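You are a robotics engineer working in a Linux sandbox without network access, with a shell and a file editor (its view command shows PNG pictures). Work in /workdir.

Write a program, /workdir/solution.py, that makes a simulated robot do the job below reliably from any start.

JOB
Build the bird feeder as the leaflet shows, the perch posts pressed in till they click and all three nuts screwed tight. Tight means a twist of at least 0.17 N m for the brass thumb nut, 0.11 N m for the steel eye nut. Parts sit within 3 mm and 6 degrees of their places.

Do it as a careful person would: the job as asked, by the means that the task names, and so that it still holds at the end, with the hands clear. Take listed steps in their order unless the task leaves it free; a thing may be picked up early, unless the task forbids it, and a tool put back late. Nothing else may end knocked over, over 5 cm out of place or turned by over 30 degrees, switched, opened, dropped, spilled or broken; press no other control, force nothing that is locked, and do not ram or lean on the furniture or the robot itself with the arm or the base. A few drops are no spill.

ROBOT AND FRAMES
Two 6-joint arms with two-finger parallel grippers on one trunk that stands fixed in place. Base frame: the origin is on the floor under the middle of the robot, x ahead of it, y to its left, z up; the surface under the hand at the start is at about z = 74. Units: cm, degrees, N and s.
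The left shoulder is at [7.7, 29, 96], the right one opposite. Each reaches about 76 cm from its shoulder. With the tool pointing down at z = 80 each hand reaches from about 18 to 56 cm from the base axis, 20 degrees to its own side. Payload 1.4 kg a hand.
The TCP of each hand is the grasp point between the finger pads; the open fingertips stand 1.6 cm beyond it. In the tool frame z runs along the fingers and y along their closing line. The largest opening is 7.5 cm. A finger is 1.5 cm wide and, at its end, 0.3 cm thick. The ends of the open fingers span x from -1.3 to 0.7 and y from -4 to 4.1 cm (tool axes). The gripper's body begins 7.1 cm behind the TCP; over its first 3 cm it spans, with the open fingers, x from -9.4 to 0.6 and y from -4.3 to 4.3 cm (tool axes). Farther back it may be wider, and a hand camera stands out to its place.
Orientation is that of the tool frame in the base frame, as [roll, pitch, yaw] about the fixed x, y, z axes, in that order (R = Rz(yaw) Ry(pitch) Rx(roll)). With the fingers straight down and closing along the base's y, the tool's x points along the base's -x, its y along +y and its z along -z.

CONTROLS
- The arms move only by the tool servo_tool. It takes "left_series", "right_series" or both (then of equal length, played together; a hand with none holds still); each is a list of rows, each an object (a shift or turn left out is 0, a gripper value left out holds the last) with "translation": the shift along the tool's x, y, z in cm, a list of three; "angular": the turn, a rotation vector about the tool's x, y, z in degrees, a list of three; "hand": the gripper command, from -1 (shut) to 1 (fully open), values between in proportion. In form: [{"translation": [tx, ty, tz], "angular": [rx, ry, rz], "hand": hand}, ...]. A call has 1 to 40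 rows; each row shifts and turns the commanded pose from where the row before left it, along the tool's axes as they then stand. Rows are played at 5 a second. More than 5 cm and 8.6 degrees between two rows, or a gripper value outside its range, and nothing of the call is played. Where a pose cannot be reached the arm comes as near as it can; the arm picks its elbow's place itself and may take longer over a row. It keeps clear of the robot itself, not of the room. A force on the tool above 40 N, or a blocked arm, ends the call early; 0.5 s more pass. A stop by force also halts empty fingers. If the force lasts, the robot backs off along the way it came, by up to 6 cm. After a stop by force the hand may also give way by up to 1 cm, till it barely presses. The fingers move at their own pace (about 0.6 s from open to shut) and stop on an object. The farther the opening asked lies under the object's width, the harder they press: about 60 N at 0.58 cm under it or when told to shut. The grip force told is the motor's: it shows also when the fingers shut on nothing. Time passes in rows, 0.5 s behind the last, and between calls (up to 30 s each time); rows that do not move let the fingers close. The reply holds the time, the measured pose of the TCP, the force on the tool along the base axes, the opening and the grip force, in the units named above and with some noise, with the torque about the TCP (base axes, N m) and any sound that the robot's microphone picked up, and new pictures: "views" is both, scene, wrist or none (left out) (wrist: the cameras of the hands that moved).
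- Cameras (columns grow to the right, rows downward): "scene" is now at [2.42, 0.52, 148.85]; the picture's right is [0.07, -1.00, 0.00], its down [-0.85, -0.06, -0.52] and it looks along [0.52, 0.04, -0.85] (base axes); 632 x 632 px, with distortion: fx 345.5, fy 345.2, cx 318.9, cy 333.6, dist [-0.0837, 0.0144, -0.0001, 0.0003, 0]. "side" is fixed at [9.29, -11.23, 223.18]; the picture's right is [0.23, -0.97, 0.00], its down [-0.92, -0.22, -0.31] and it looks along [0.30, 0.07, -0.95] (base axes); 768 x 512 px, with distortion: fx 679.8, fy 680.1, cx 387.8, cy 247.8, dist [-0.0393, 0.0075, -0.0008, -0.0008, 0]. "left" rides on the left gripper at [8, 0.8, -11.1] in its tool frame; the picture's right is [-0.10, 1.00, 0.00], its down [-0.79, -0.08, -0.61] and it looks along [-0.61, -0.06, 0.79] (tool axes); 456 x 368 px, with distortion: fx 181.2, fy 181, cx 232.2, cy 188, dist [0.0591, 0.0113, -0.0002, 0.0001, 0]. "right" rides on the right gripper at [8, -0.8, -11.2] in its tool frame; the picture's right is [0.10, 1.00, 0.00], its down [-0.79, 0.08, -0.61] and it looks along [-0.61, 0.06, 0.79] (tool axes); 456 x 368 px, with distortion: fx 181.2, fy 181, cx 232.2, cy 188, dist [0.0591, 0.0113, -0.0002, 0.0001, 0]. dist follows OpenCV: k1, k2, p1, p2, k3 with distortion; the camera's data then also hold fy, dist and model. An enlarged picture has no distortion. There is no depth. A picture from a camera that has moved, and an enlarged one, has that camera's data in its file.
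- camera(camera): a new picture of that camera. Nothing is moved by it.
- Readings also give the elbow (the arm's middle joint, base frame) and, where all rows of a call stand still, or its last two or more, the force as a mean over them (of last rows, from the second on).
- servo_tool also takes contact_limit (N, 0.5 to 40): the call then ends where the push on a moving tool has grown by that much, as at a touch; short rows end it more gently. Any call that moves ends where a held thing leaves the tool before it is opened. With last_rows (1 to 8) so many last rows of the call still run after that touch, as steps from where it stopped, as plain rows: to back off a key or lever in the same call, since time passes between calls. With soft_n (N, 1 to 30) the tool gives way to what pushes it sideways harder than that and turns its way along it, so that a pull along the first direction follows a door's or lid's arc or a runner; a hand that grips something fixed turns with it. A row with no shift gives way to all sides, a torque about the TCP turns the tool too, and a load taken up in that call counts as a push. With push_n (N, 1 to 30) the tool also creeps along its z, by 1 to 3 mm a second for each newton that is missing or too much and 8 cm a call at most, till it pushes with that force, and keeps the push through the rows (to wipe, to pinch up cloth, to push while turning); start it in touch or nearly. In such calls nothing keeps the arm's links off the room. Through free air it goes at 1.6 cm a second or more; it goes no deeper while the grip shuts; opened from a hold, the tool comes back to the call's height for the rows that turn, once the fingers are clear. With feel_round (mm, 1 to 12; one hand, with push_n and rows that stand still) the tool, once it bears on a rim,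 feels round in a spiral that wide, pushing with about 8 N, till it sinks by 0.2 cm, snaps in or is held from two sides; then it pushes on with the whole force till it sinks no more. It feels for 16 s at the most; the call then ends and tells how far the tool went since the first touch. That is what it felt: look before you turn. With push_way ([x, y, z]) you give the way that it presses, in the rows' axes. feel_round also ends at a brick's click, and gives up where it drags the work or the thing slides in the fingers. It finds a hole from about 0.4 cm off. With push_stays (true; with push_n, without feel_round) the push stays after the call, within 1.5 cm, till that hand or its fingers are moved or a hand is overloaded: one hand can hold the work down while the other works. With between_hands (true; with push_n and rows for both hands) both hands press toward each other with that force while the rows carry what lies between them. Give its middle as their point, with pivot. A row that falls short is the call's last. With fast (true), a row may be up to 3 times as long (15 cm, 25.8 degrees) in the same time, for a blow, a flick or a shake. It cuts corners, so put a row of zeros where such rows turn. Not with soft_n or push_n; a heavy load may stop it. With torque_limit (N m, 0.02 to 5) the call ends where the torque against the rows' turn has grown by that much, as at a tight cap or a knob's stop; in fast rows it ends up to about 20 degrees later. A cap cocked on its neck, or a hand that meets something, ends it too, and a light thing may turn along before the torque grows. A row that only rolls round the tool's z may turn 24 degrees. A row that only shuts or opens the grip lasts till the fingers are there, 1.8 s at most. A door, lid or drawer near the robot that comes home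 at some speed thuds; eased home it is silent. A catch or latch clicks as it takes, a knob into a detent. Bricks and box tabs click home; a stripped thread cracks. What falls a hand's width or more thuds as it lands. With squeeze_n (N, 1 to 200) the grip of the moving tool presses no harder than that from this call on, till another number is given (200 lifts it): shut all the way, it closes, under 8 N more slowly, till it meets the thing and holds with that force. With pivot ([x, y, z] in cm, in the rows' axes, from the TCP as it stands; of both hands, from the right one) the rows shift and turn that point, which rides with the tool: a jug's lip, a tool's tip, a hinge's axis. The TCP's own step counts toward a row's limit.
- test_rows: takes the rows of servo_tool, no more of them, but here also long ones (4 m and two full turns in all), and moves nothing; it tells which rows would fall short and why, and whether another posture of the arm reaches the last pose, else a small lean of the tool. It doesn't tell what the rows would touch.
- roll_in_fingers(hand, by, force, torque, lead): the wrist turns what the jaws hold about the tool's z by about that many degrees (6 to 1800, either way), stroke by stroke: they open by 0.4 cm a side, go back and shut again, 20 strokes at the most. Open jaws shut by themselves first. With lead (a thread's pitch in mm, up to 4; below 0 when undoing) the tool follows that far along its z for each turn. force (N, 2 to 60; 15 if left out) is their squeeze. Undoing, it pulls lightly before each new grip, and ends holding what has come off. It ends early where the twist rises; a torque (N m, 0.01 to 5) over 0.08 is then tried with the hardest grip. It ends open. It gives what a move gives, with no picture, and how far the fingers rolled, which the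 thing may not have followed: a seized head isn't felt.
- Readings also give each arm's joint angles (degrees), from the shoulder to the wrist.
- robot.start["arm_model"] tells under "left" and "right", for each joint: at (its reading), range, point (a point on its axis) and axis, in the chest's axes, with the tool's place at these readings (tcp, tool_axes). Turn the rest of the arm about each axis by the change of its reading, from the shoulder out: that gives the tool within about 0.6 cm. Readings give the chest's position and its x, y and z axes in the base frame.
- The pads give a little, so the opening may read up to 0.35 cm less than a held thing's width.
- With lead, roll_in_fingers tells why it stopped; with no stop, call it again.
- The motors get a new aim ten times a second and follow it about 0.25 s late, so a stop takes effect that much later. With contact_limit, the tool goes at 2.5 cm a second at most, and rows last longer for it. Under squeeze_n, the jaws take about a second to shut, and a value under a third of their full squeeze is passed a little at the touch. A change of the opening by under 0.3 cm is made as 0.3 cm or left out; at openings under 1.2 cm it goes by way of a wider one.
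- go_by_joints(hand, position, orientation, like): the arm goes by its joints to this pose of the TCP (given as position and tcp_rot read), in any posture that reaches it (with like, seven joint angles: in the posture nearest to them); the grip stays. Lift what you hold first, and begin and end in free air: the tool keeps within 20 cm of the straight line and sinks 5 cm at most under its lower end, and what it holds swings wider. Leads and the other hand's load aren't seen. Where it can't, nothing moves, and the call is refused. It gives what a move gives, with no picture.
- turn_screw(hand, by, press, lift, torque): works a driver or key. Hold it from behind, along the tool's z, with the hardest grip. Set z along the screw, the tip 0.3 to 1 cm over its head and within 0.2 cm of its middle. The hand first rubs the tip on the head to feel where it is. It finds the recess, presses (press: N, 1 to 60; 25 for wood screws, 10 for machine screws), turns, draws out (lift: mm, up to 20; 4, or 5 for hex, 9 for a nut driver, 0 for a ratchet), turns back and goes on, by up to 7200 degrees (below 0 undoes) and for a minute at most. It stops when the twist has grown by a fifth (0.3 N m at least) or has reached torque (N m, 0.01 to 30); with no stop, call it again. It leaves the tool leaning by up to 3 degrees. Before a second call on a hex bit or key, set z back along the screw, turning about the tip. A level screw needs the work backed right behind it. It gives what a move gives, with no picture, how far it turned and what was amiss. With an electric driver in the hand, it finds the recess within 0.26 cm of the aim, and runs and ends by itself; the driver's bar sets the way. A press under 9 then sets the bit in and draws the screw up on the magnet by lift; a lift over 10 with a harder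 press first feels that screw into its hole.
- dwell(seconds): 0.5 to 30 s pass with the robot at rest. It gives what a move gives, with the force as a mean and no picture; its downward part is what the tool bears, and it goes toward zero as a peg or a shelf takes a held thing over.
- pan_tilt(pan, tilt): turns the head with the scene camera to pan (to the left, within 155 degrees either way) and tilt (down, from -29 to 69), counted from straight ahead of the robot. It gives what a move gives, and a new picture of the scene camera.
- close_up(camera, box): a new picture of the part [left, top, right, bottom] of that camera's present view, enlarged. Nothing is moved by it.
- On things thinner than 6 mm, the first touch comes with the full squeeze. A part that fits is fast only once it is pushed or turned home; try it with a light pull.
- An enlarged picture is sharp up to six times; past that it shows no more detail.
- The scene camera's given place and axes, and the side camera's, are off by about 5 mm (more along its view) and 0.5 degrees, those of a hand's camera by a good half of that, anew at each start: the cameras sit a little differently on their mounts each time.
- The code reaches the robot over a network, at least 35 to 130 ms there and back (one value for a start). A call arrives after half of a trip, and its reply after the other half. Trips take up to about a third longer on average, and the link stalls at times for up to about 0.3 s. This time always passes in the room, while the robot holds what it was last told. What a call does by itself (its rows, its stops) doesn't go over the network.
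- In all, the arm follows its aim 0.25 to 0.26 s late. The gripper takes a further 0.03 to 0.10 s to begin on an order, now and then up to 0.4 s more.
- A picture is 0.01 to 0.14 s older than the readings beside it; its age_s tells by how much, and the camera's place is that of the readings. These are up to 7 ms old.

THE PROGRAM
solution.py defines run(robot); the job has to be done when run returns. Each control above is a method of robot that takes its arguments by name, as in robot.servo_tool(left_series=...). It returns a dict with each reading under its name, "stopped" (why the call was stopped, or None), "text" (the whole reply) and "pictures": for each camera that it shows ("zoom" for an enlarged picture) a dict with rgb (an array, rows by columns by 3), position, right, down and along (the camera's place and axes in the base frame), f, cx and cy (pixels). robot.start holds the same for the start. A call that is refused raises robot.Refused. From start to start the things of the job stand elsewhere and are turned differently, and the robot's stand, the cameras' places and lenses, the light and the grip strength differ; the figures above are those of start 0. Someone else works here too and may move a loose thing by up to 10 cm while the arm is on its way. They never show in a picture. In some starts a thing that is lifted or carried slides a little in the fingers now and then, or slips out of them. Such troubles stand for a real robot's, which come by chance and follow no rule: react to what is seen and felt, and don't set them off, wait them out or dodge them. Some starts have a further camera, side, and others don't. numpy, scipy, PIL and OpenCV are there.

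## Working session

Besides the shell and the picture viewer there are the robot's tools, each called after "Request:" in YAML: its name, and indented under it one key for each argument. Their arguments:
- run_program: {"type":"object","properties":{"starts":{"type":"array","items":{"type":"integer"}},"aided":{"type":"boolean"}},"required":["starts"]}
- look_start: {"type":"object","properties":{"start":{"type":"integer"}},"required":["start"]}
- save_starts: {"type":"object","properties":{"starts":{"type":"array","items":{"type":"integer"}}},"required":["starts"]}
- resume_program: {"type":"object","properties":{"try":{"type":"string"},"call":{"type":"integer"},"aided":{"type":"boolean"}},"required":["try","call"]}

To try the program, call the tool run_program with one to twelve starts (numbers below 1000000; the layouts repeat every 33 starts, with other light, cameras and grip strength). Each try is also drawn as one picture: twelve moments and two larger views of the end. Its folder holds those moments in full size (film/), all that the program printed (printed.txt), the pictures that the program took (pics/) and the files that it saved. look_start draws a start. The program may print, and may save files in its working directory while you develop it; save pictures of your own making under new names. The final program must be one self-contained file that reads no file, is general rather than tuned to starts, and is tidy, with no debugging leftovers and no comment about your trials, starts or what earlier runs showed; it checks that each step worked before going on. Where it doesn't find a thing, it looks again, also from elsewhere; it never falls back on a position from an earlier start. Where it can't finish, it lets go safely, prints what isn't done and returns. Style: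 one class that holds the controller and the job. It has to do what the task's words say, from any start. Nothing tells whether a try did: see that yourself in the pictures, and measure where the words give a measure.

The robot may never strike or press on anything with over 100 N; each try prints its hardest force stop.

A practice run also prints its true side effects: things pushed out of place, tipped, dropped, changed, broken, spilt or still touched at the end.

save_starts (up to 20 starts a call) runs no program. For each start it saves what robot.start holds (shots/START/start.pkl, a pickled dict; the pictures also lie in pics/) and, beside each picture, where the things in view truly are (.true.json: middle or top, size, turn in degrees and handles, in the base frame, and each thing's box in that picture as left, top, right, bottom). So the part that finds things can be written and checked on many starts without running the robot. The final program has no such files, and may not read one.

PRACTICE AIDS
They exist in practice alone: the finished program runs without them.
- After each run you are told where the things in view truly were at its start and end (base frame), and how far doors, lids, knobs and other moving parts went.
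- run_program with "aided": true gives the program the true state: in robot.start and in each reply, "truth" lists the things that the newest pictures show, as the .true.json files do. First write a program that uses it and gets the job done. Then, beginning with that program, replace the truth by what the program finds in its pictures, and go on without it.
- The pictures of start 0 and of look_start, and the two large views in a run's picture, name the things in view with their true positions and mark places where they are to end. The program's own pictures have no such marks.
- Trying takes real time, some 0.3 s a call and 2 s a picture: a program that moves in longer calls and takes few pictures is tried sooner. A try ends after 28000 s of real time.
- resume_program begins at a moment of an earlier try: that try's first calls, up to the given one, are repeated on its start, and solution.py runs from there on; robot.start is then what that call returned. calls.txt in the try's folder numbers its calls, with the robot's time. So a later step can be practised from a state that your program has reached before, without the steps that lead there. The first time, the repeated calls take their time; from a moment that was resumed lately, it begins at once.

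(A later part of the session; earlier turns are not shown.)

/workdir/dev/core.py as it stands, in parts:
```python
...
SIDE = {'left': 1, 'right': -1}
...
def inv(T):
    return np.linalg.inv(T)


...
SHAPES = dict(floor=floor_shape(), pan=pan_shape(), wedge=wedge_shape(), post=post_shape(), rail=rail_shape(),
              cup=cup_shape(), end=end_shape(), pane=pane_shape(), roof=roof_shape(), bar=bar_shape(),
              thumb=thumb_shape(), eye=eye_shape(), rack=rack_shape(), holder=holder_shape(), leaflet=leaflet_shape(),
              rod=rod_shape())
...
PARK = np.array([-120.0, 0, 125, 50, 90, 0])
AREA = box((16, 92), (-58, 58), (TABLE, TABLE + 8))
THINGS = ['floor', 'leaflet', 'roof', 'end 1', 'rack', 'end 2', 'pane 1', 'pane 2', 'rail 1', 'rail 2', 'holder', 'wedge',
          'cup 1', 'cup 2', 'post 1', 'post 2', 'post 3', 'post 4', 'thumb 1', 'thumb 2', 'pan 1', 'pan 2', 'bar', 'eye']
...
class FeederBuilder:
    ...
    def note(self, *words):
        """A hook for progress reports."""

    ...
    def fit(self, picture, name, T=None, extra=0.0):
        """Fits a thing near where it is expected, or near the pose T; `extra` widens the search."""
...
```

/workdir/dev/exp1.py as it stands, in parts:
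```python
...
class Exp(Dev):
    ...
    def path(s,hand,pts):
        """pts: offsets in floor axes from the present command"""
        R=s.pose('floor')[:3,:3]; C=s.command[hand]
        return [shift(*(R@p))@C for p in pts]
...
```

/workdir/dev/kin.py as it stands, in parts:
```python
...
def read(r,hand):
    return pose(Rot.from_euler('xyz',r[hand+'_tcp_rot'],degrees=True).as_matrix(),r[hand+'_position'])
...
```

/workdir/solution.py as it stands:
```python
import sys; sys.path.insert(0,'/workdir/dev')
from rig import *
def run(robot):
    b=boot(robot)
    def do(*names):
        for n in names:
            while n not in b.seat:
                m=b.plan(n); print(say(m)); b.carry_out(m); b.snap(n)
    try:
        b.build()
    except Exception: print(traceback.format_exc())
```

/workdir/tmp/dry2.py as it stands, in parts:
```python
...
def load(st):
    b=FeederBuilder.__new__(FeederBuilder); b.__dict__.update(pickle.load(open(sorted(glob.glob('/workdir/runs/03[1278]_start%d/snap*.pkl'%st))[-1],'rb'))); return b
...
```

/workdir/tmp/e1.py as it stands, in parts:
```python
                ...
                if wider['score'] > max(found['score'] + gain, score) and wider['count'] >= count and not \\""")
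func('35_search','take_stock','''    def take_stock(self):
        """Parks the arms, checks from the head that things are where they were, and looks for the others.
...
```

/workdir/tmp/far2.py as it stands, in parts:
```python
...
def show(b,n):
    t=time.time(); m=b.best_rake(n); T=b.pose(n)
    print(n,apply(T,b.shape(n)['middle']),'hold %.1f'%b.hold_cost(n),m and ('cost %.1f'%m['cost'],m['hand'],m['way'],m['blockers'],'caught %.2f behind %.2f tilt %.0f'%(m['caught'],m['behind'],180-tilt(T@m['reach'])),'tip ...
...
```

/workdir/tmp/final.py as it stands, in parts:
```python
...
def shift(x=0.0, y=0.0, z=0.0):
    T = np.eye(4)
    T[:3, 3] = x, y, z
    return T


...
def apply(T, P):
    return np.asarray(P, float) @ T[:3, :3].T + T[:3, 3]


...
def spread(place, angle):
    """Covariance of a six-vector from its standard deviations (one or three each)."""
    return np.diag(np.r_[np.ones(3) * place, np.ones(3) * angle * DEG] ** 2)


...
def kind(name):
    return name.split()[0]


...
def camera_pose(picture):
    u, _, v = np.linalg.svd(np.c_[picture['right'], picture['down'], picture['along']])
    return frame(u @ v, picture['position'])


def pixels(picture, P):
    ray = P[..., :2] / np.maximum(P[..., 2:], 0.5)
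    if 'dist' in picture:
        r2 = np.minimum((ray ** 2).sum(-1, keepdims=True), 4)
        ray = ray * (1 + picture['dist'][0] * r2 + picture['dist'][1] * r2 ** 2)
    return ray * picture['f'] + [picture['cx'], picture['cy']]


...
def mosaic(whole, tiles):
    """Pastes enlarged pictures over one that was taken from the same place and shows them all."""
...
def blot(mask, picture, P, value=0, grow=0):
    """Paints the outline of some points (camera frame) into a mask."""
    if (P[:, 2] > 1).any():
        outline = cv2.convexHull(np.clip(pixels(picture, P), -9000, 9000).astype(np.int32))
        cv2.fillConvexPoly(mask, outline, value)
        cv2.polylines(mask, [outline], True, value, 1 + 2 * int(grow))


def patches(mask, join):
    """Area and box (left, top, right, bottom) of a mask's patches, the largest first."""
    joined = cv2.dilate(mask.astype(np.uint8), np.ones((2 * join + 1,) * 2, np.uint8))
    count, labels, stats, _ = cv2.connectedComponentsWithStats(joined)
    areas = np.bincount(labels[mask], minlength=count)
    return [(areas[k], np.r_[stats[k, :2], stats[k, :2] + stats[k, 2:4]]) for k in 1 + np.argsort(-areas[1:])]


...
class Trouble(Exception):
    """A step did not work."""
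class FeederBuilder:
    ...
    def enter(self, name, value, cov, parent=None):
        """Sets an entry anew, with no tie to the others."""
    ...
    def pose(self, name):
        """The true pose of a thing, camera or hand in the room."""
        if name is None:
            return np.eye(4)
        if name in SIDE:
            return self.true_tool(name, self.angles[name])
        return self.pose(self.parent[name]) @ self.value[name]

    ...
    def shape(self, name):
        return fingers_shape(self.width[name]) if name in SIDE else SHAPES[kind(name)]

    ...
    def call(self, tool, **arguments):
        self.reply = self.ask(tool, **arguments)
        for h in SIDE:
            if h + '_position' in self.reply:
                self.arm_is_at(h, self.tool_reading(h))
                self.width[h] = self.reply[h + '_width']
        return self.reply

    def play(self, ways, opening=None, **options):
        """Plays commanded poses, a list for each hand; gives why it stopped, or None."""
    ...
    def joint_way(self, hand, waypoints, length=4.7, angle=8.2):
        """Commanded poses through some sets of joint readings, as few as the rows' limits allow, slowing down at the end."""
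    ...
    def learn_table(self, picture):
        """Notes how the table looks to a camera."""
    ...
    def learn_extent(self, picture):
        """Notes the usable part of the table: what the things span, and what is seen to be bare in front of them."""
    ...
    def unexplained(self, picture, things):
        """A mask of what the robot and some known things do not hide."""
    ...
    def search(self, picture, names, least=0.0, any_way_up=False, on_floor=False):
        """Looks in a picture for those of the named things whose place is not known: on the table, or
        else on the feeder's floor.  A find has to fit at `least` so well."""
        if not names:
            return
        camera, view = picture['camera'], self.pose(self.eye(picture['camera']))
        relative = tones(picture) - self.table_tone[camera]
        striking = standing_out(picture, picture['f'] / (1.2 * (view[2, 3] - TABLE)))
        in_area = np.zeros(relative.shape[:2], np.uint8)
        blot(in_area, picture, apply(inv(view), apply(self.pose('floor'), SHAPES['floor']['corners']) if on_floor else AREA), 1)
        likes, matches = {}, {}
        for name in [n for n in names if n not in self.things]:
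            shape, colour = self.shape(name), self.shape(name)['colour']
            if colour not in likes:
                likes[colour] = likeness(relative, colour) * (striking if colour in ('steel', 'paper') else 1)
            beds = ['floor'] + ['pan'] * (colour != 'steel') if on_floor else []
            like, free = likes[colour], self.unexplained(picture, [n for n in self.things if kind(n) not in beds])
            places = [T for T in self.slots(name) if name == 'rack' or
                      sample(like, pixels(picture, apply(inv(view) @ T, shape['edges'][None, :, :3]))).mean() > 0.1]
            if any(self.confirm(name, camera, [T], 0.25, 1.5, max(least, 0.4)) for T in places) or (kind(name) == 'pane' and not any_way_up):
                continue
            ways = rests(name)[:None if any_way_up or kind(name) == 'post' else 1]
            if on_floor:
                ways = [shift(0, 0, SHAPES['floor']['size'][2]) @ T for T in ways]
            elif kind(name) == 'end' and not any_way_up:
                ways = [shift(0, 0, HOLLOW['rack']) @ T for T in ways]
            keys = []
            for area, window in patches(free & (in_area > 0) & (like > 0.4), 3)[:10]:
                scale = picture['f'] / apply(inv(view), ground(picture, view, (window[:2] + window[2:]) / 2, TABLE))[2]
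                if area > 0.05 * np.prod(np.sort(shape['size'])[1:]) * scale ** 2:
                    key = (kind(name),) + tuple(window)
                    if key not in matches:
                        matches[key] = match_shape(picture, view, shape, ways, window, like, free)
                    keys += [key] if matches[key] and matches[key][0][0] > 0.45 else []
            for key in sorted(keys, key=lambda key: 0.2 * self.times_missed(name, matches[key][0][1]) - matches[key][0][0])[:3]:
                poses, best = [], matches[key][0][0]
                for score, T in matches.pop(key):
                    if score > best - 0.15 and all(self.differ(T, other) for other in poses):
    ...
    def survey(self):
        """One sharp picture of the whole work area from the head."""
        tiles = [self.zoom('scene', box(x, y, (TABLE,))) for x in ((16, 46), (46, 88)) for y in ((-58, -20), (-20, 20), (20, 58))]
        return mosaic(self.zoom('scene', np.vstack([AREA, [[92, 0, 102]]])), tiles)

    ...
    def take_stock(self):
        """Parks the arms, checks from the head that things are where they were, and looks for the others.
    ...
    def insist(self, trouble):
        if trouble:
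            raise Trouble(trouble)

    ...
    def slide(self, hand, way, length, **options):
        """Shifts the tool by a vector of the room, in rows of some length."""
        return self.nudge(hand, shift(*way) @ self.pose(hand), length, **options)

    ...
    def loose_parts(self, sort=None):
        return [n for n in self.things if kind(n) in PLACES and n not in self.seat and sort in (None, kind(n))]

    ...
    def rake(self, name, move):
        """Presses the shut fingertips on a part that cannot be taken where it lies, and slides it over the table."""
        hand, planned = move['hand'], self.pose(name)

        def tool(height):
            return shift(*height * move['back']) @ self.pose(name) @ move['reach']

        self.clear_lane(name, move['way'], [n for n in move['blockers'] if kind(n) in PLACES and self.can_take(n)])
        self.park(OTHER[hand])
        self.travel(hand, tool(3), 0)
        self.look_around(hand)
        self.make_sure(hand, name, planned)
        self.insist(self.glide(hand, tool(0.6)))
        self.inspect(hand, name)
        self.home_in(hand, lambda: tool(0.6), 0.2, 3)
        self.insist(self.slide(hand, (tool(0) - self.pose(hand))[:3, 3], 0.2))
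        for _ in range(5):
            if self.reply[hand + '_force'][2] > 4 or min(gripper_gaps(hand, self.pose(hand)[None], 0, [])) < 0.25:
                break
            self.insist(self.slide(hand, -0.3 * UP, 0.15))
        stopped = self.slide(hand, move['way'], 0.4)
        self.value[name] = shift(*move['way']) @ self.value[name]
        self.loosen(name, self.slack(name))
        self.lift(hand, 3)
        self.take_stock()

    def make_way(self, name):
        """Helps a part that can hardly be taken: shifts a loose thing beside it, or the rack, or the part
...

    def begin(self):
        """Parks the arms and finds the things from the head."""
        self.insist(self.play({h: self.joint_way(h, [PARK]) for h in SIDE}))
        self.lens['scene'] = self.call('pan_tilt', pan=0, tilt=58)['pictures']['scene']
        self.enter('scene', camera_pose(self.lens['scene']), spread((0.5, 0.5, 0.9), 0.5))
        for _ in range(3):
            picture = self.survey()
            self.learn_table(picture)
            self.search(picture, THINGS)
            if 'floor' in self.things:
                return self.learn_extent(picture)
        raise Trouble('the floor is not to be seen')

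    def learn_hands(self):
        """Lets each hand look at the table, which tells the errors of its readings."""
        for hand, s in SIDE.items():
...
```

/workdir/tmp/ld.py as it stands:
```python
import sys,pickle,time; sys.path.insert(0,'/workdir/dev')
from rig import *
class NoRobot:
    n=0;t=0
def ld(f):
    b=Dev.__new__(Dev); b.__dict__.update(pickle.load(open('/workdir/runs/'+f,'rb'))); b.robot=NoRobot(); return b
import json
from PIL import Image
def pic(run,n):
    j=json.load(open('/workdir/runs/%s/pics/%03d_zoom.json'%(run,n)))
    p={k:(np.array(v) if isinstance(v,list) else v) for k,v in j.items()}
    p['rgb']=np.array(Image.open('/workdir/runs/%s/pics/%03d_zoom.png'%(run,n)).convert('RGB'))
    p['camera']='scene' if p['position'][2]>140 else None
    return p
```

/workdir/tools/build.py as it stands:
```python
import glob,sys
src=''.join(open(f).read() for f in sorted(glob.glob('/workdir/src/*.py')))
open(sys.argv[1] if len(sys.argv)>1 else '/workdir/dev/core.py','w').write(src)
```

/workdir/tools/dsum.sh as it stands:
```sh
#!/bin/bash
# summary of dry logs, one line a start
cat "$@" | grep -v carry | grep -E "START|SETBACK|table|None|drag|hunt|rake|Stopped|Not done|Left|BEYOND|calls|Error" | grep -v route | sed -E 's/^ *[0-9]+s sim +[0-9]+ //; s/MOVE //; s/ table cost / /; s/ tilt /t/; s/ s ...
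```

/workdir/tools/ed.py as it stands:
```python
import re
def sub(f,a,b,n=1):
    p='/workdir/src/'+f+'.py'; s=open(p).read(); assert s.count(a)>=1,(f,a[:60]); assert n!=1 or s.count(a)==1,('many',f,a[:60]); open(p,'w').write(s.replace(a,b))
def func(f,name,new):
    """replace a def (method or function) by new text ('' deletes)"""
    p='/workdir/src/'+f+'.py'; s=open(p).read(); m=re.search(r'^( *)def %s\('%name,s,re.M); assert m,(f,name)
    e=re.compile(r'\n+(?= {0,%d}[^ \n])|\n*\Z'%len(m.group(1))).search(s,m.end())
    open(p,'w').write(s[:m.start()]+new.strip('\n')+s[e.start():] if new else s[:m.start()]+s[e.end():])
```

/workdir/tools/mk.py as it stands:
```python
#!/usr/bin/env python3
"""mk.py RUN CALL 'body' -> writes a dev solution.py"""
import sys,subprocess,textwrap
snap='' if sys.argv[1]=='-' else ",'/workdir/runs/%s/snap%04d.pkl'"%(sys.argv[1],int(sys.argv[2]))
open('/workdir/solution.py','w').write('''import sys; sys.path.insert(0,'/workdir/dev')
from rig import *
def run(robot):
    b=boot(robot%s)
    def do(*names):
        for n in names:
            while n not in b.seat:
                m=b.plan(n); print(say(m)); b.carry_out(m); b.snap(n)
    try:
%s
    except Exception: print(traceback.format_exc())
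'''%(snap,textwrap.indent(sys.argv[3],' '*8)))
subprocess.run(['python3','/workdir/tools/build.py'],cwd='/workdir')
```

```bash
cd /workdir && for d in runs/04[5-7]_start*; do grep -q "is built" $d/out.txt && grep "^missing" $d/out.txt | tail -1; done | sort | uniq -c; cat > tmp/e3.py <<'E'
import sys; sys.path.insert(0,'tools')
from ed import *
func('70_job','begin','''    def begin(self):
        """Parks the arms and finds the things from the head, which turns if the floor does not show."""
        self.insist(self.play({h: self.joint_way(h, [PARK]) for h in SIDE}))
        for pan, nod in ((0, 58), (0, 55), (8, 61), (-8, 55)):
            self.lens['scene'] = self.call('pan_tilt', pan=pan, tilt=nod)['pictures']['scene']
            self.enter('scene', camera_pose(self.lens['scene']), spread((0.5, 0.5, 0.9), 0.5))
            self.things = []
            picture = self.survey()
            self.learn_table(picture)
            self.search(picture, THINGS)
            self.note('survey', picture)
            if 'floor' in self.things:
                return self.learn_extent(picture)
        raise Trouble('the floor is not to be seen')
''')
sub('60_room',"""        stopped = self.slide(hand, move['way'], 0.4)
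        self.note('raked', stopped, self.reply[hand + '_force'])
""","""        self.slide(hand, move['way'], 0.4)
        self.note('raked', self.reply[hand + '_force'])
""")
E
python3 tmp/e3.py; python3 tools/build.py; cat > tmp/t3.py <<'E'
exec(open('tmp/ld.py').read())
b=ld('047_start144/snap0904.pkl'); b.setbacks=0
b.follow=lambda n:None
def drag(n,w,bl): print('DRAG',n,w,bl); b.value[n]=shift(*w)@b.value[n]
b.drag=drag; b.rake=lambda n,m: print('RAKE',m['cost'],m['way'])
for _ in range(2):
    t=time.time(); print(b.make_way('post 4'),time.time()-t)
E
python3 tmp/t3.py; cat tools/dry.sh; ls dev
```

```text
     23 missing []
#0 0s way post 4 20 None
DRAG rack [0. 6. 0.] []
True 14.506579637527466
#0 0s way post 4 20 (np.float64(22.1), array([-5.71,  1.86,  0.  ]))
RAKE 22.101122377760326 [-5.71  1.86  0.  ]
True 15.41246485710144
#!/bin/bash
# dry.sh starts... : two processes
export OMP_NUM_THREADS=1 OPENBLAS_NUM_THREADS=1
cd /workdir; python3 tools/build.py
printf "%s\n" "$@" | xargs -P ${P:-2} -I{} sh -c "python3 tmp/dry2.py v $R {} > tmp/dry/{}.txt 2>&1"
for s in "$@"; do cat tmp/dry/$s.txt; done | tools/dsum.sh
__pycache__
aid.py
bot.py
core.py
dims.py
exp1.py
exp2.py
kin.py
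models0.py
rig.py
show.py
vis.py
```

```bash
cd /workdir && cat > tmp/t4.py <<'E'
exec(open('tmp/ld.py').read())
import glob,os
def surveys(run):
    ns=sorted(int(os.path.basename(f).split('_')[0]) for f in glob.glob('runs/%s/pics/*_zoom.json'%run))
    return [n for n in ns if 320<json.load(open('runs/%s/pics/%03d_zoom.json'%(run,n)))['f']<350 and pic(run,n)['camera'] and all(k in ns for k in range(n-6,n))]
def stock(run,snap,k):
    b=ld('%s/snap%04d.pkl'%(run,snap)); n=surveys(run)[k]; M=mosaic(pic(run,n),[pic(run,j) for j in range(n-6,n)]); b.keep=False
    for h in SIDE:
        b.angles[h]=PARK.copy()
    def zoom(camera,points,margin=1.0):
        uv=pixels(M,apply(inv(b.pose('scene')),points)); lo=np.maximum(uv.min(0)-60,0).astype(int); hi=(uv.max(0)+60).astype(int); k=1.5
        return dict(rgb=cv2.resize(M['rgb'][lo[1]:hi[1],lo[0]:hi[0]],None,fx=k,fy=k,interpolation=cv2.INTER_CUBIC),f=k*M['f'],cx=k*(M['cx']-lo[0]+.5)-.5,cy=k*(M['cy']-lo[1]+.5)-.5,camera='scene')
    b.zoom=zoom; b.survey=lambda:M; b.park=lambda h:None
    os.chdir('tmp'); t=time.time(); b.take_stock(); os.chdir('..'); print('time',time.time()-t,'seat',list(b.seat)); return b
if __name__=='__main__':
    b=stock('047_start80',137,1); print(np.round(b.pose('pan 1'),2),b.parent['pan 1'])
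    b=stock('047_start120',902,5); print(b.loose_parts())
E
python3 tmp/t4.py | grep -v "^   \["
```

```text
#0 0s confirm pan 1 [0.56 0.64 0.48 0.54 0.51 0.59 0.16 0.36] needs 0.68 colour 0.00 part 0.68
#0 0s confirm pan 1 [0.29 0.29 0.21 0.24 0.59 0.6  0.35 0.45] needs 0.68 colour 0.96 part 1.00
#0 0s confirm pan 1 [0.45 0.5  0.3  0.39 0.39 0.44 0.25 0.34] needs 0.68 colour 0.02 part 0.97
#0 0s confirm pan 1 [0.56 0.64 0.18 0.54 0.51 0.59 0.39 0.36] needs 0.43 colour 0.00 part 0.68
#0 0s confirm pan 1 [0.28 0.29 0.21 0.24 0.6  0.6  0.45 0.45] needs 0.45 colour 0.96 part 1.00
missing []
time 5.663004398345947 seat ['rod 1', 'rod 2', 'wedge', 'pan 2']
[[ 0.02 -0.27 -0.96 25.1 ]
 [-1.   -0.   -0.02 37.72]
 [ 0.    0.96 -0.27 76.19]
 [ 0.    0.    0.    1.  ]] None
missing []
time 1.7377421855926514 seat ['rod 1', 'rod 2', 'wedge', 'pan 1', 'post 1', 'post 3', 'post 2', 'post 4', 'rail 1', 'rail 2', 'cup 1', 'cup 2', 'end 2']
['roof', 'end 1', 'pane 1', 'pane 2', 'thumb 1', 'thumb 2', 'pan 2', 'bar', 'eye']
```

```bash
cd /workdir && cat > tmp/t5.py <<'E'
exec(open('tmp/t4.py').read().split("if __name__")[0])
run='047_start80'; n=surveys(run)[1]; M=mosaic(pic(run,n),[pic(run,j) for j in range(n-6,n)]); im=M['rgb']; print(im.shape)
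cv2.imwrite('tmp/a.jpg',cv2.resize(im[im.shape[0]//4:im.shape[0]*9//10,:im.shape[1]*2//3],None,fx=.8,fy=.8,interpolation=cv2.INTER_AREA)[...,::-1])
E
python3 tmp/t5.py
```

```text
(1859, 1859, 3)
```

View /workdir/tmp/a.jpg

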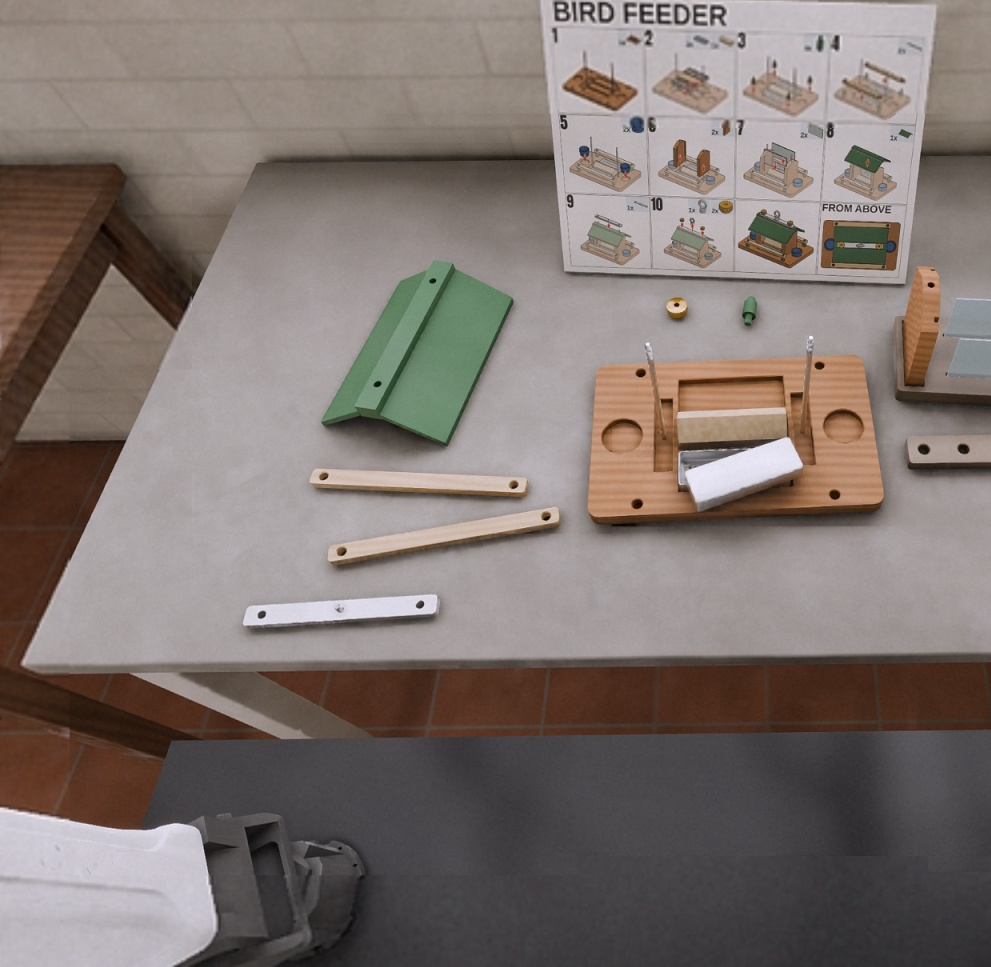

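```bash
cd /workdir && cat > tmp/e4.py <<'E'
import sys; sys.path.insert(0,'tools')
from ed import *
sub('35_search',"""            beds = ['floor'] + ['pan'] * (colour != 'steel') if on_floor else []
            like, free = likes[colour], self.unexplained(picture, [n for n in self.things if kind(n) not in beds])
""","""            beds = ['floor'] + [n for n in self.seat if kind(n) != 'rod' and (
                (kind(n) == 'pan' and colour != 'steel') or self.fit(picture, n)['score'] < 0.5)] if on_floor else []
            like, free = likes[colour], self.unexplained(picture, [n for n in self.things if n not in beds])
""")
sub('35_search',"""        blot(in_area, picture, apply(inv(view), apply(self.pose('floor'), SHAPES['floor']['corners']) if on_floor else AREA), 1)
""","""        area = AREA if self.table is None else np.maximum(AREA, [self.table[..., 0].min() - 4, -np.inf, 0])
        blot(in_area, picture, apply(inv(view), apply(self.pose('floor'), SHAPES['floor']['corners']) if on_floor else area), 1)
""")
sub('35_search',"""            for area, window in patches(""","""            for size, window in patches(""")
sub('35_search',"if area > 0.05 * np.prod","if size > 0.05 * np.prod")
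E
python3 tmp/e4.py; python3 tools/build.py; sed -i "s/    b=stock('047_start120'.*//" tmp/t4.py; python3 tmp/t4.py | grep -v "^   \["; python3 - <<'E'
import pickle,glob,numpy as np
for d in sorted(glob.glob('/workdir/runs/04[5-7]_start*')):
    s=pickle.load(open(sorted(glob.glob(d+'/snap*'))[0],'rb')); print(round(float(s['table'][...,0].min())),end=' ')
E
```

```text
#0 0s confirm pan 1 [0.53 0.55 0.46 0.3  0.44 0.35 0.3  0.26] needs 0.68 colour 0.00 part 0.87
#0 0s confirm pan 1 [0.28 0.29 0.21 0.24 0.59 0.6  0.36 0.45] needs 0.68 colour 0.96 part 1.00
#0 0s confirm pan 1 [0.45 0.5  0.3  0.39 0.39 0.31 0.24 0.34] needs 0.68 colour 0.02 part 0.97
#0 0s confirm pan 1 [0.76 0.4  0.79 0.54] needs 0.68 colour 0.64 part 0.96
missing []
time 4.270042657852173 seat ['rod 1', 'rod 2', 'wedge', 'pan 2']
[[ 0.36 -0.93  0.02 42.98]
 [-0.93 -0.36 -0.02  0.79]
 [ 0.02 -0.02 -1.   78.1 ]
 [ 0.    0.    0.    1.  ]] floor
22 17 25 18 22 27 19 22 19 27 33 37 37 20 26 26 20 26 24 22 21 21 27 22 28 22 21 36 17 27 18 21 18 27 17 19 
```

```bash
cd /workdir; python3 tools/mk.py - 0 "b.build()"
```

```text
(no output)
```

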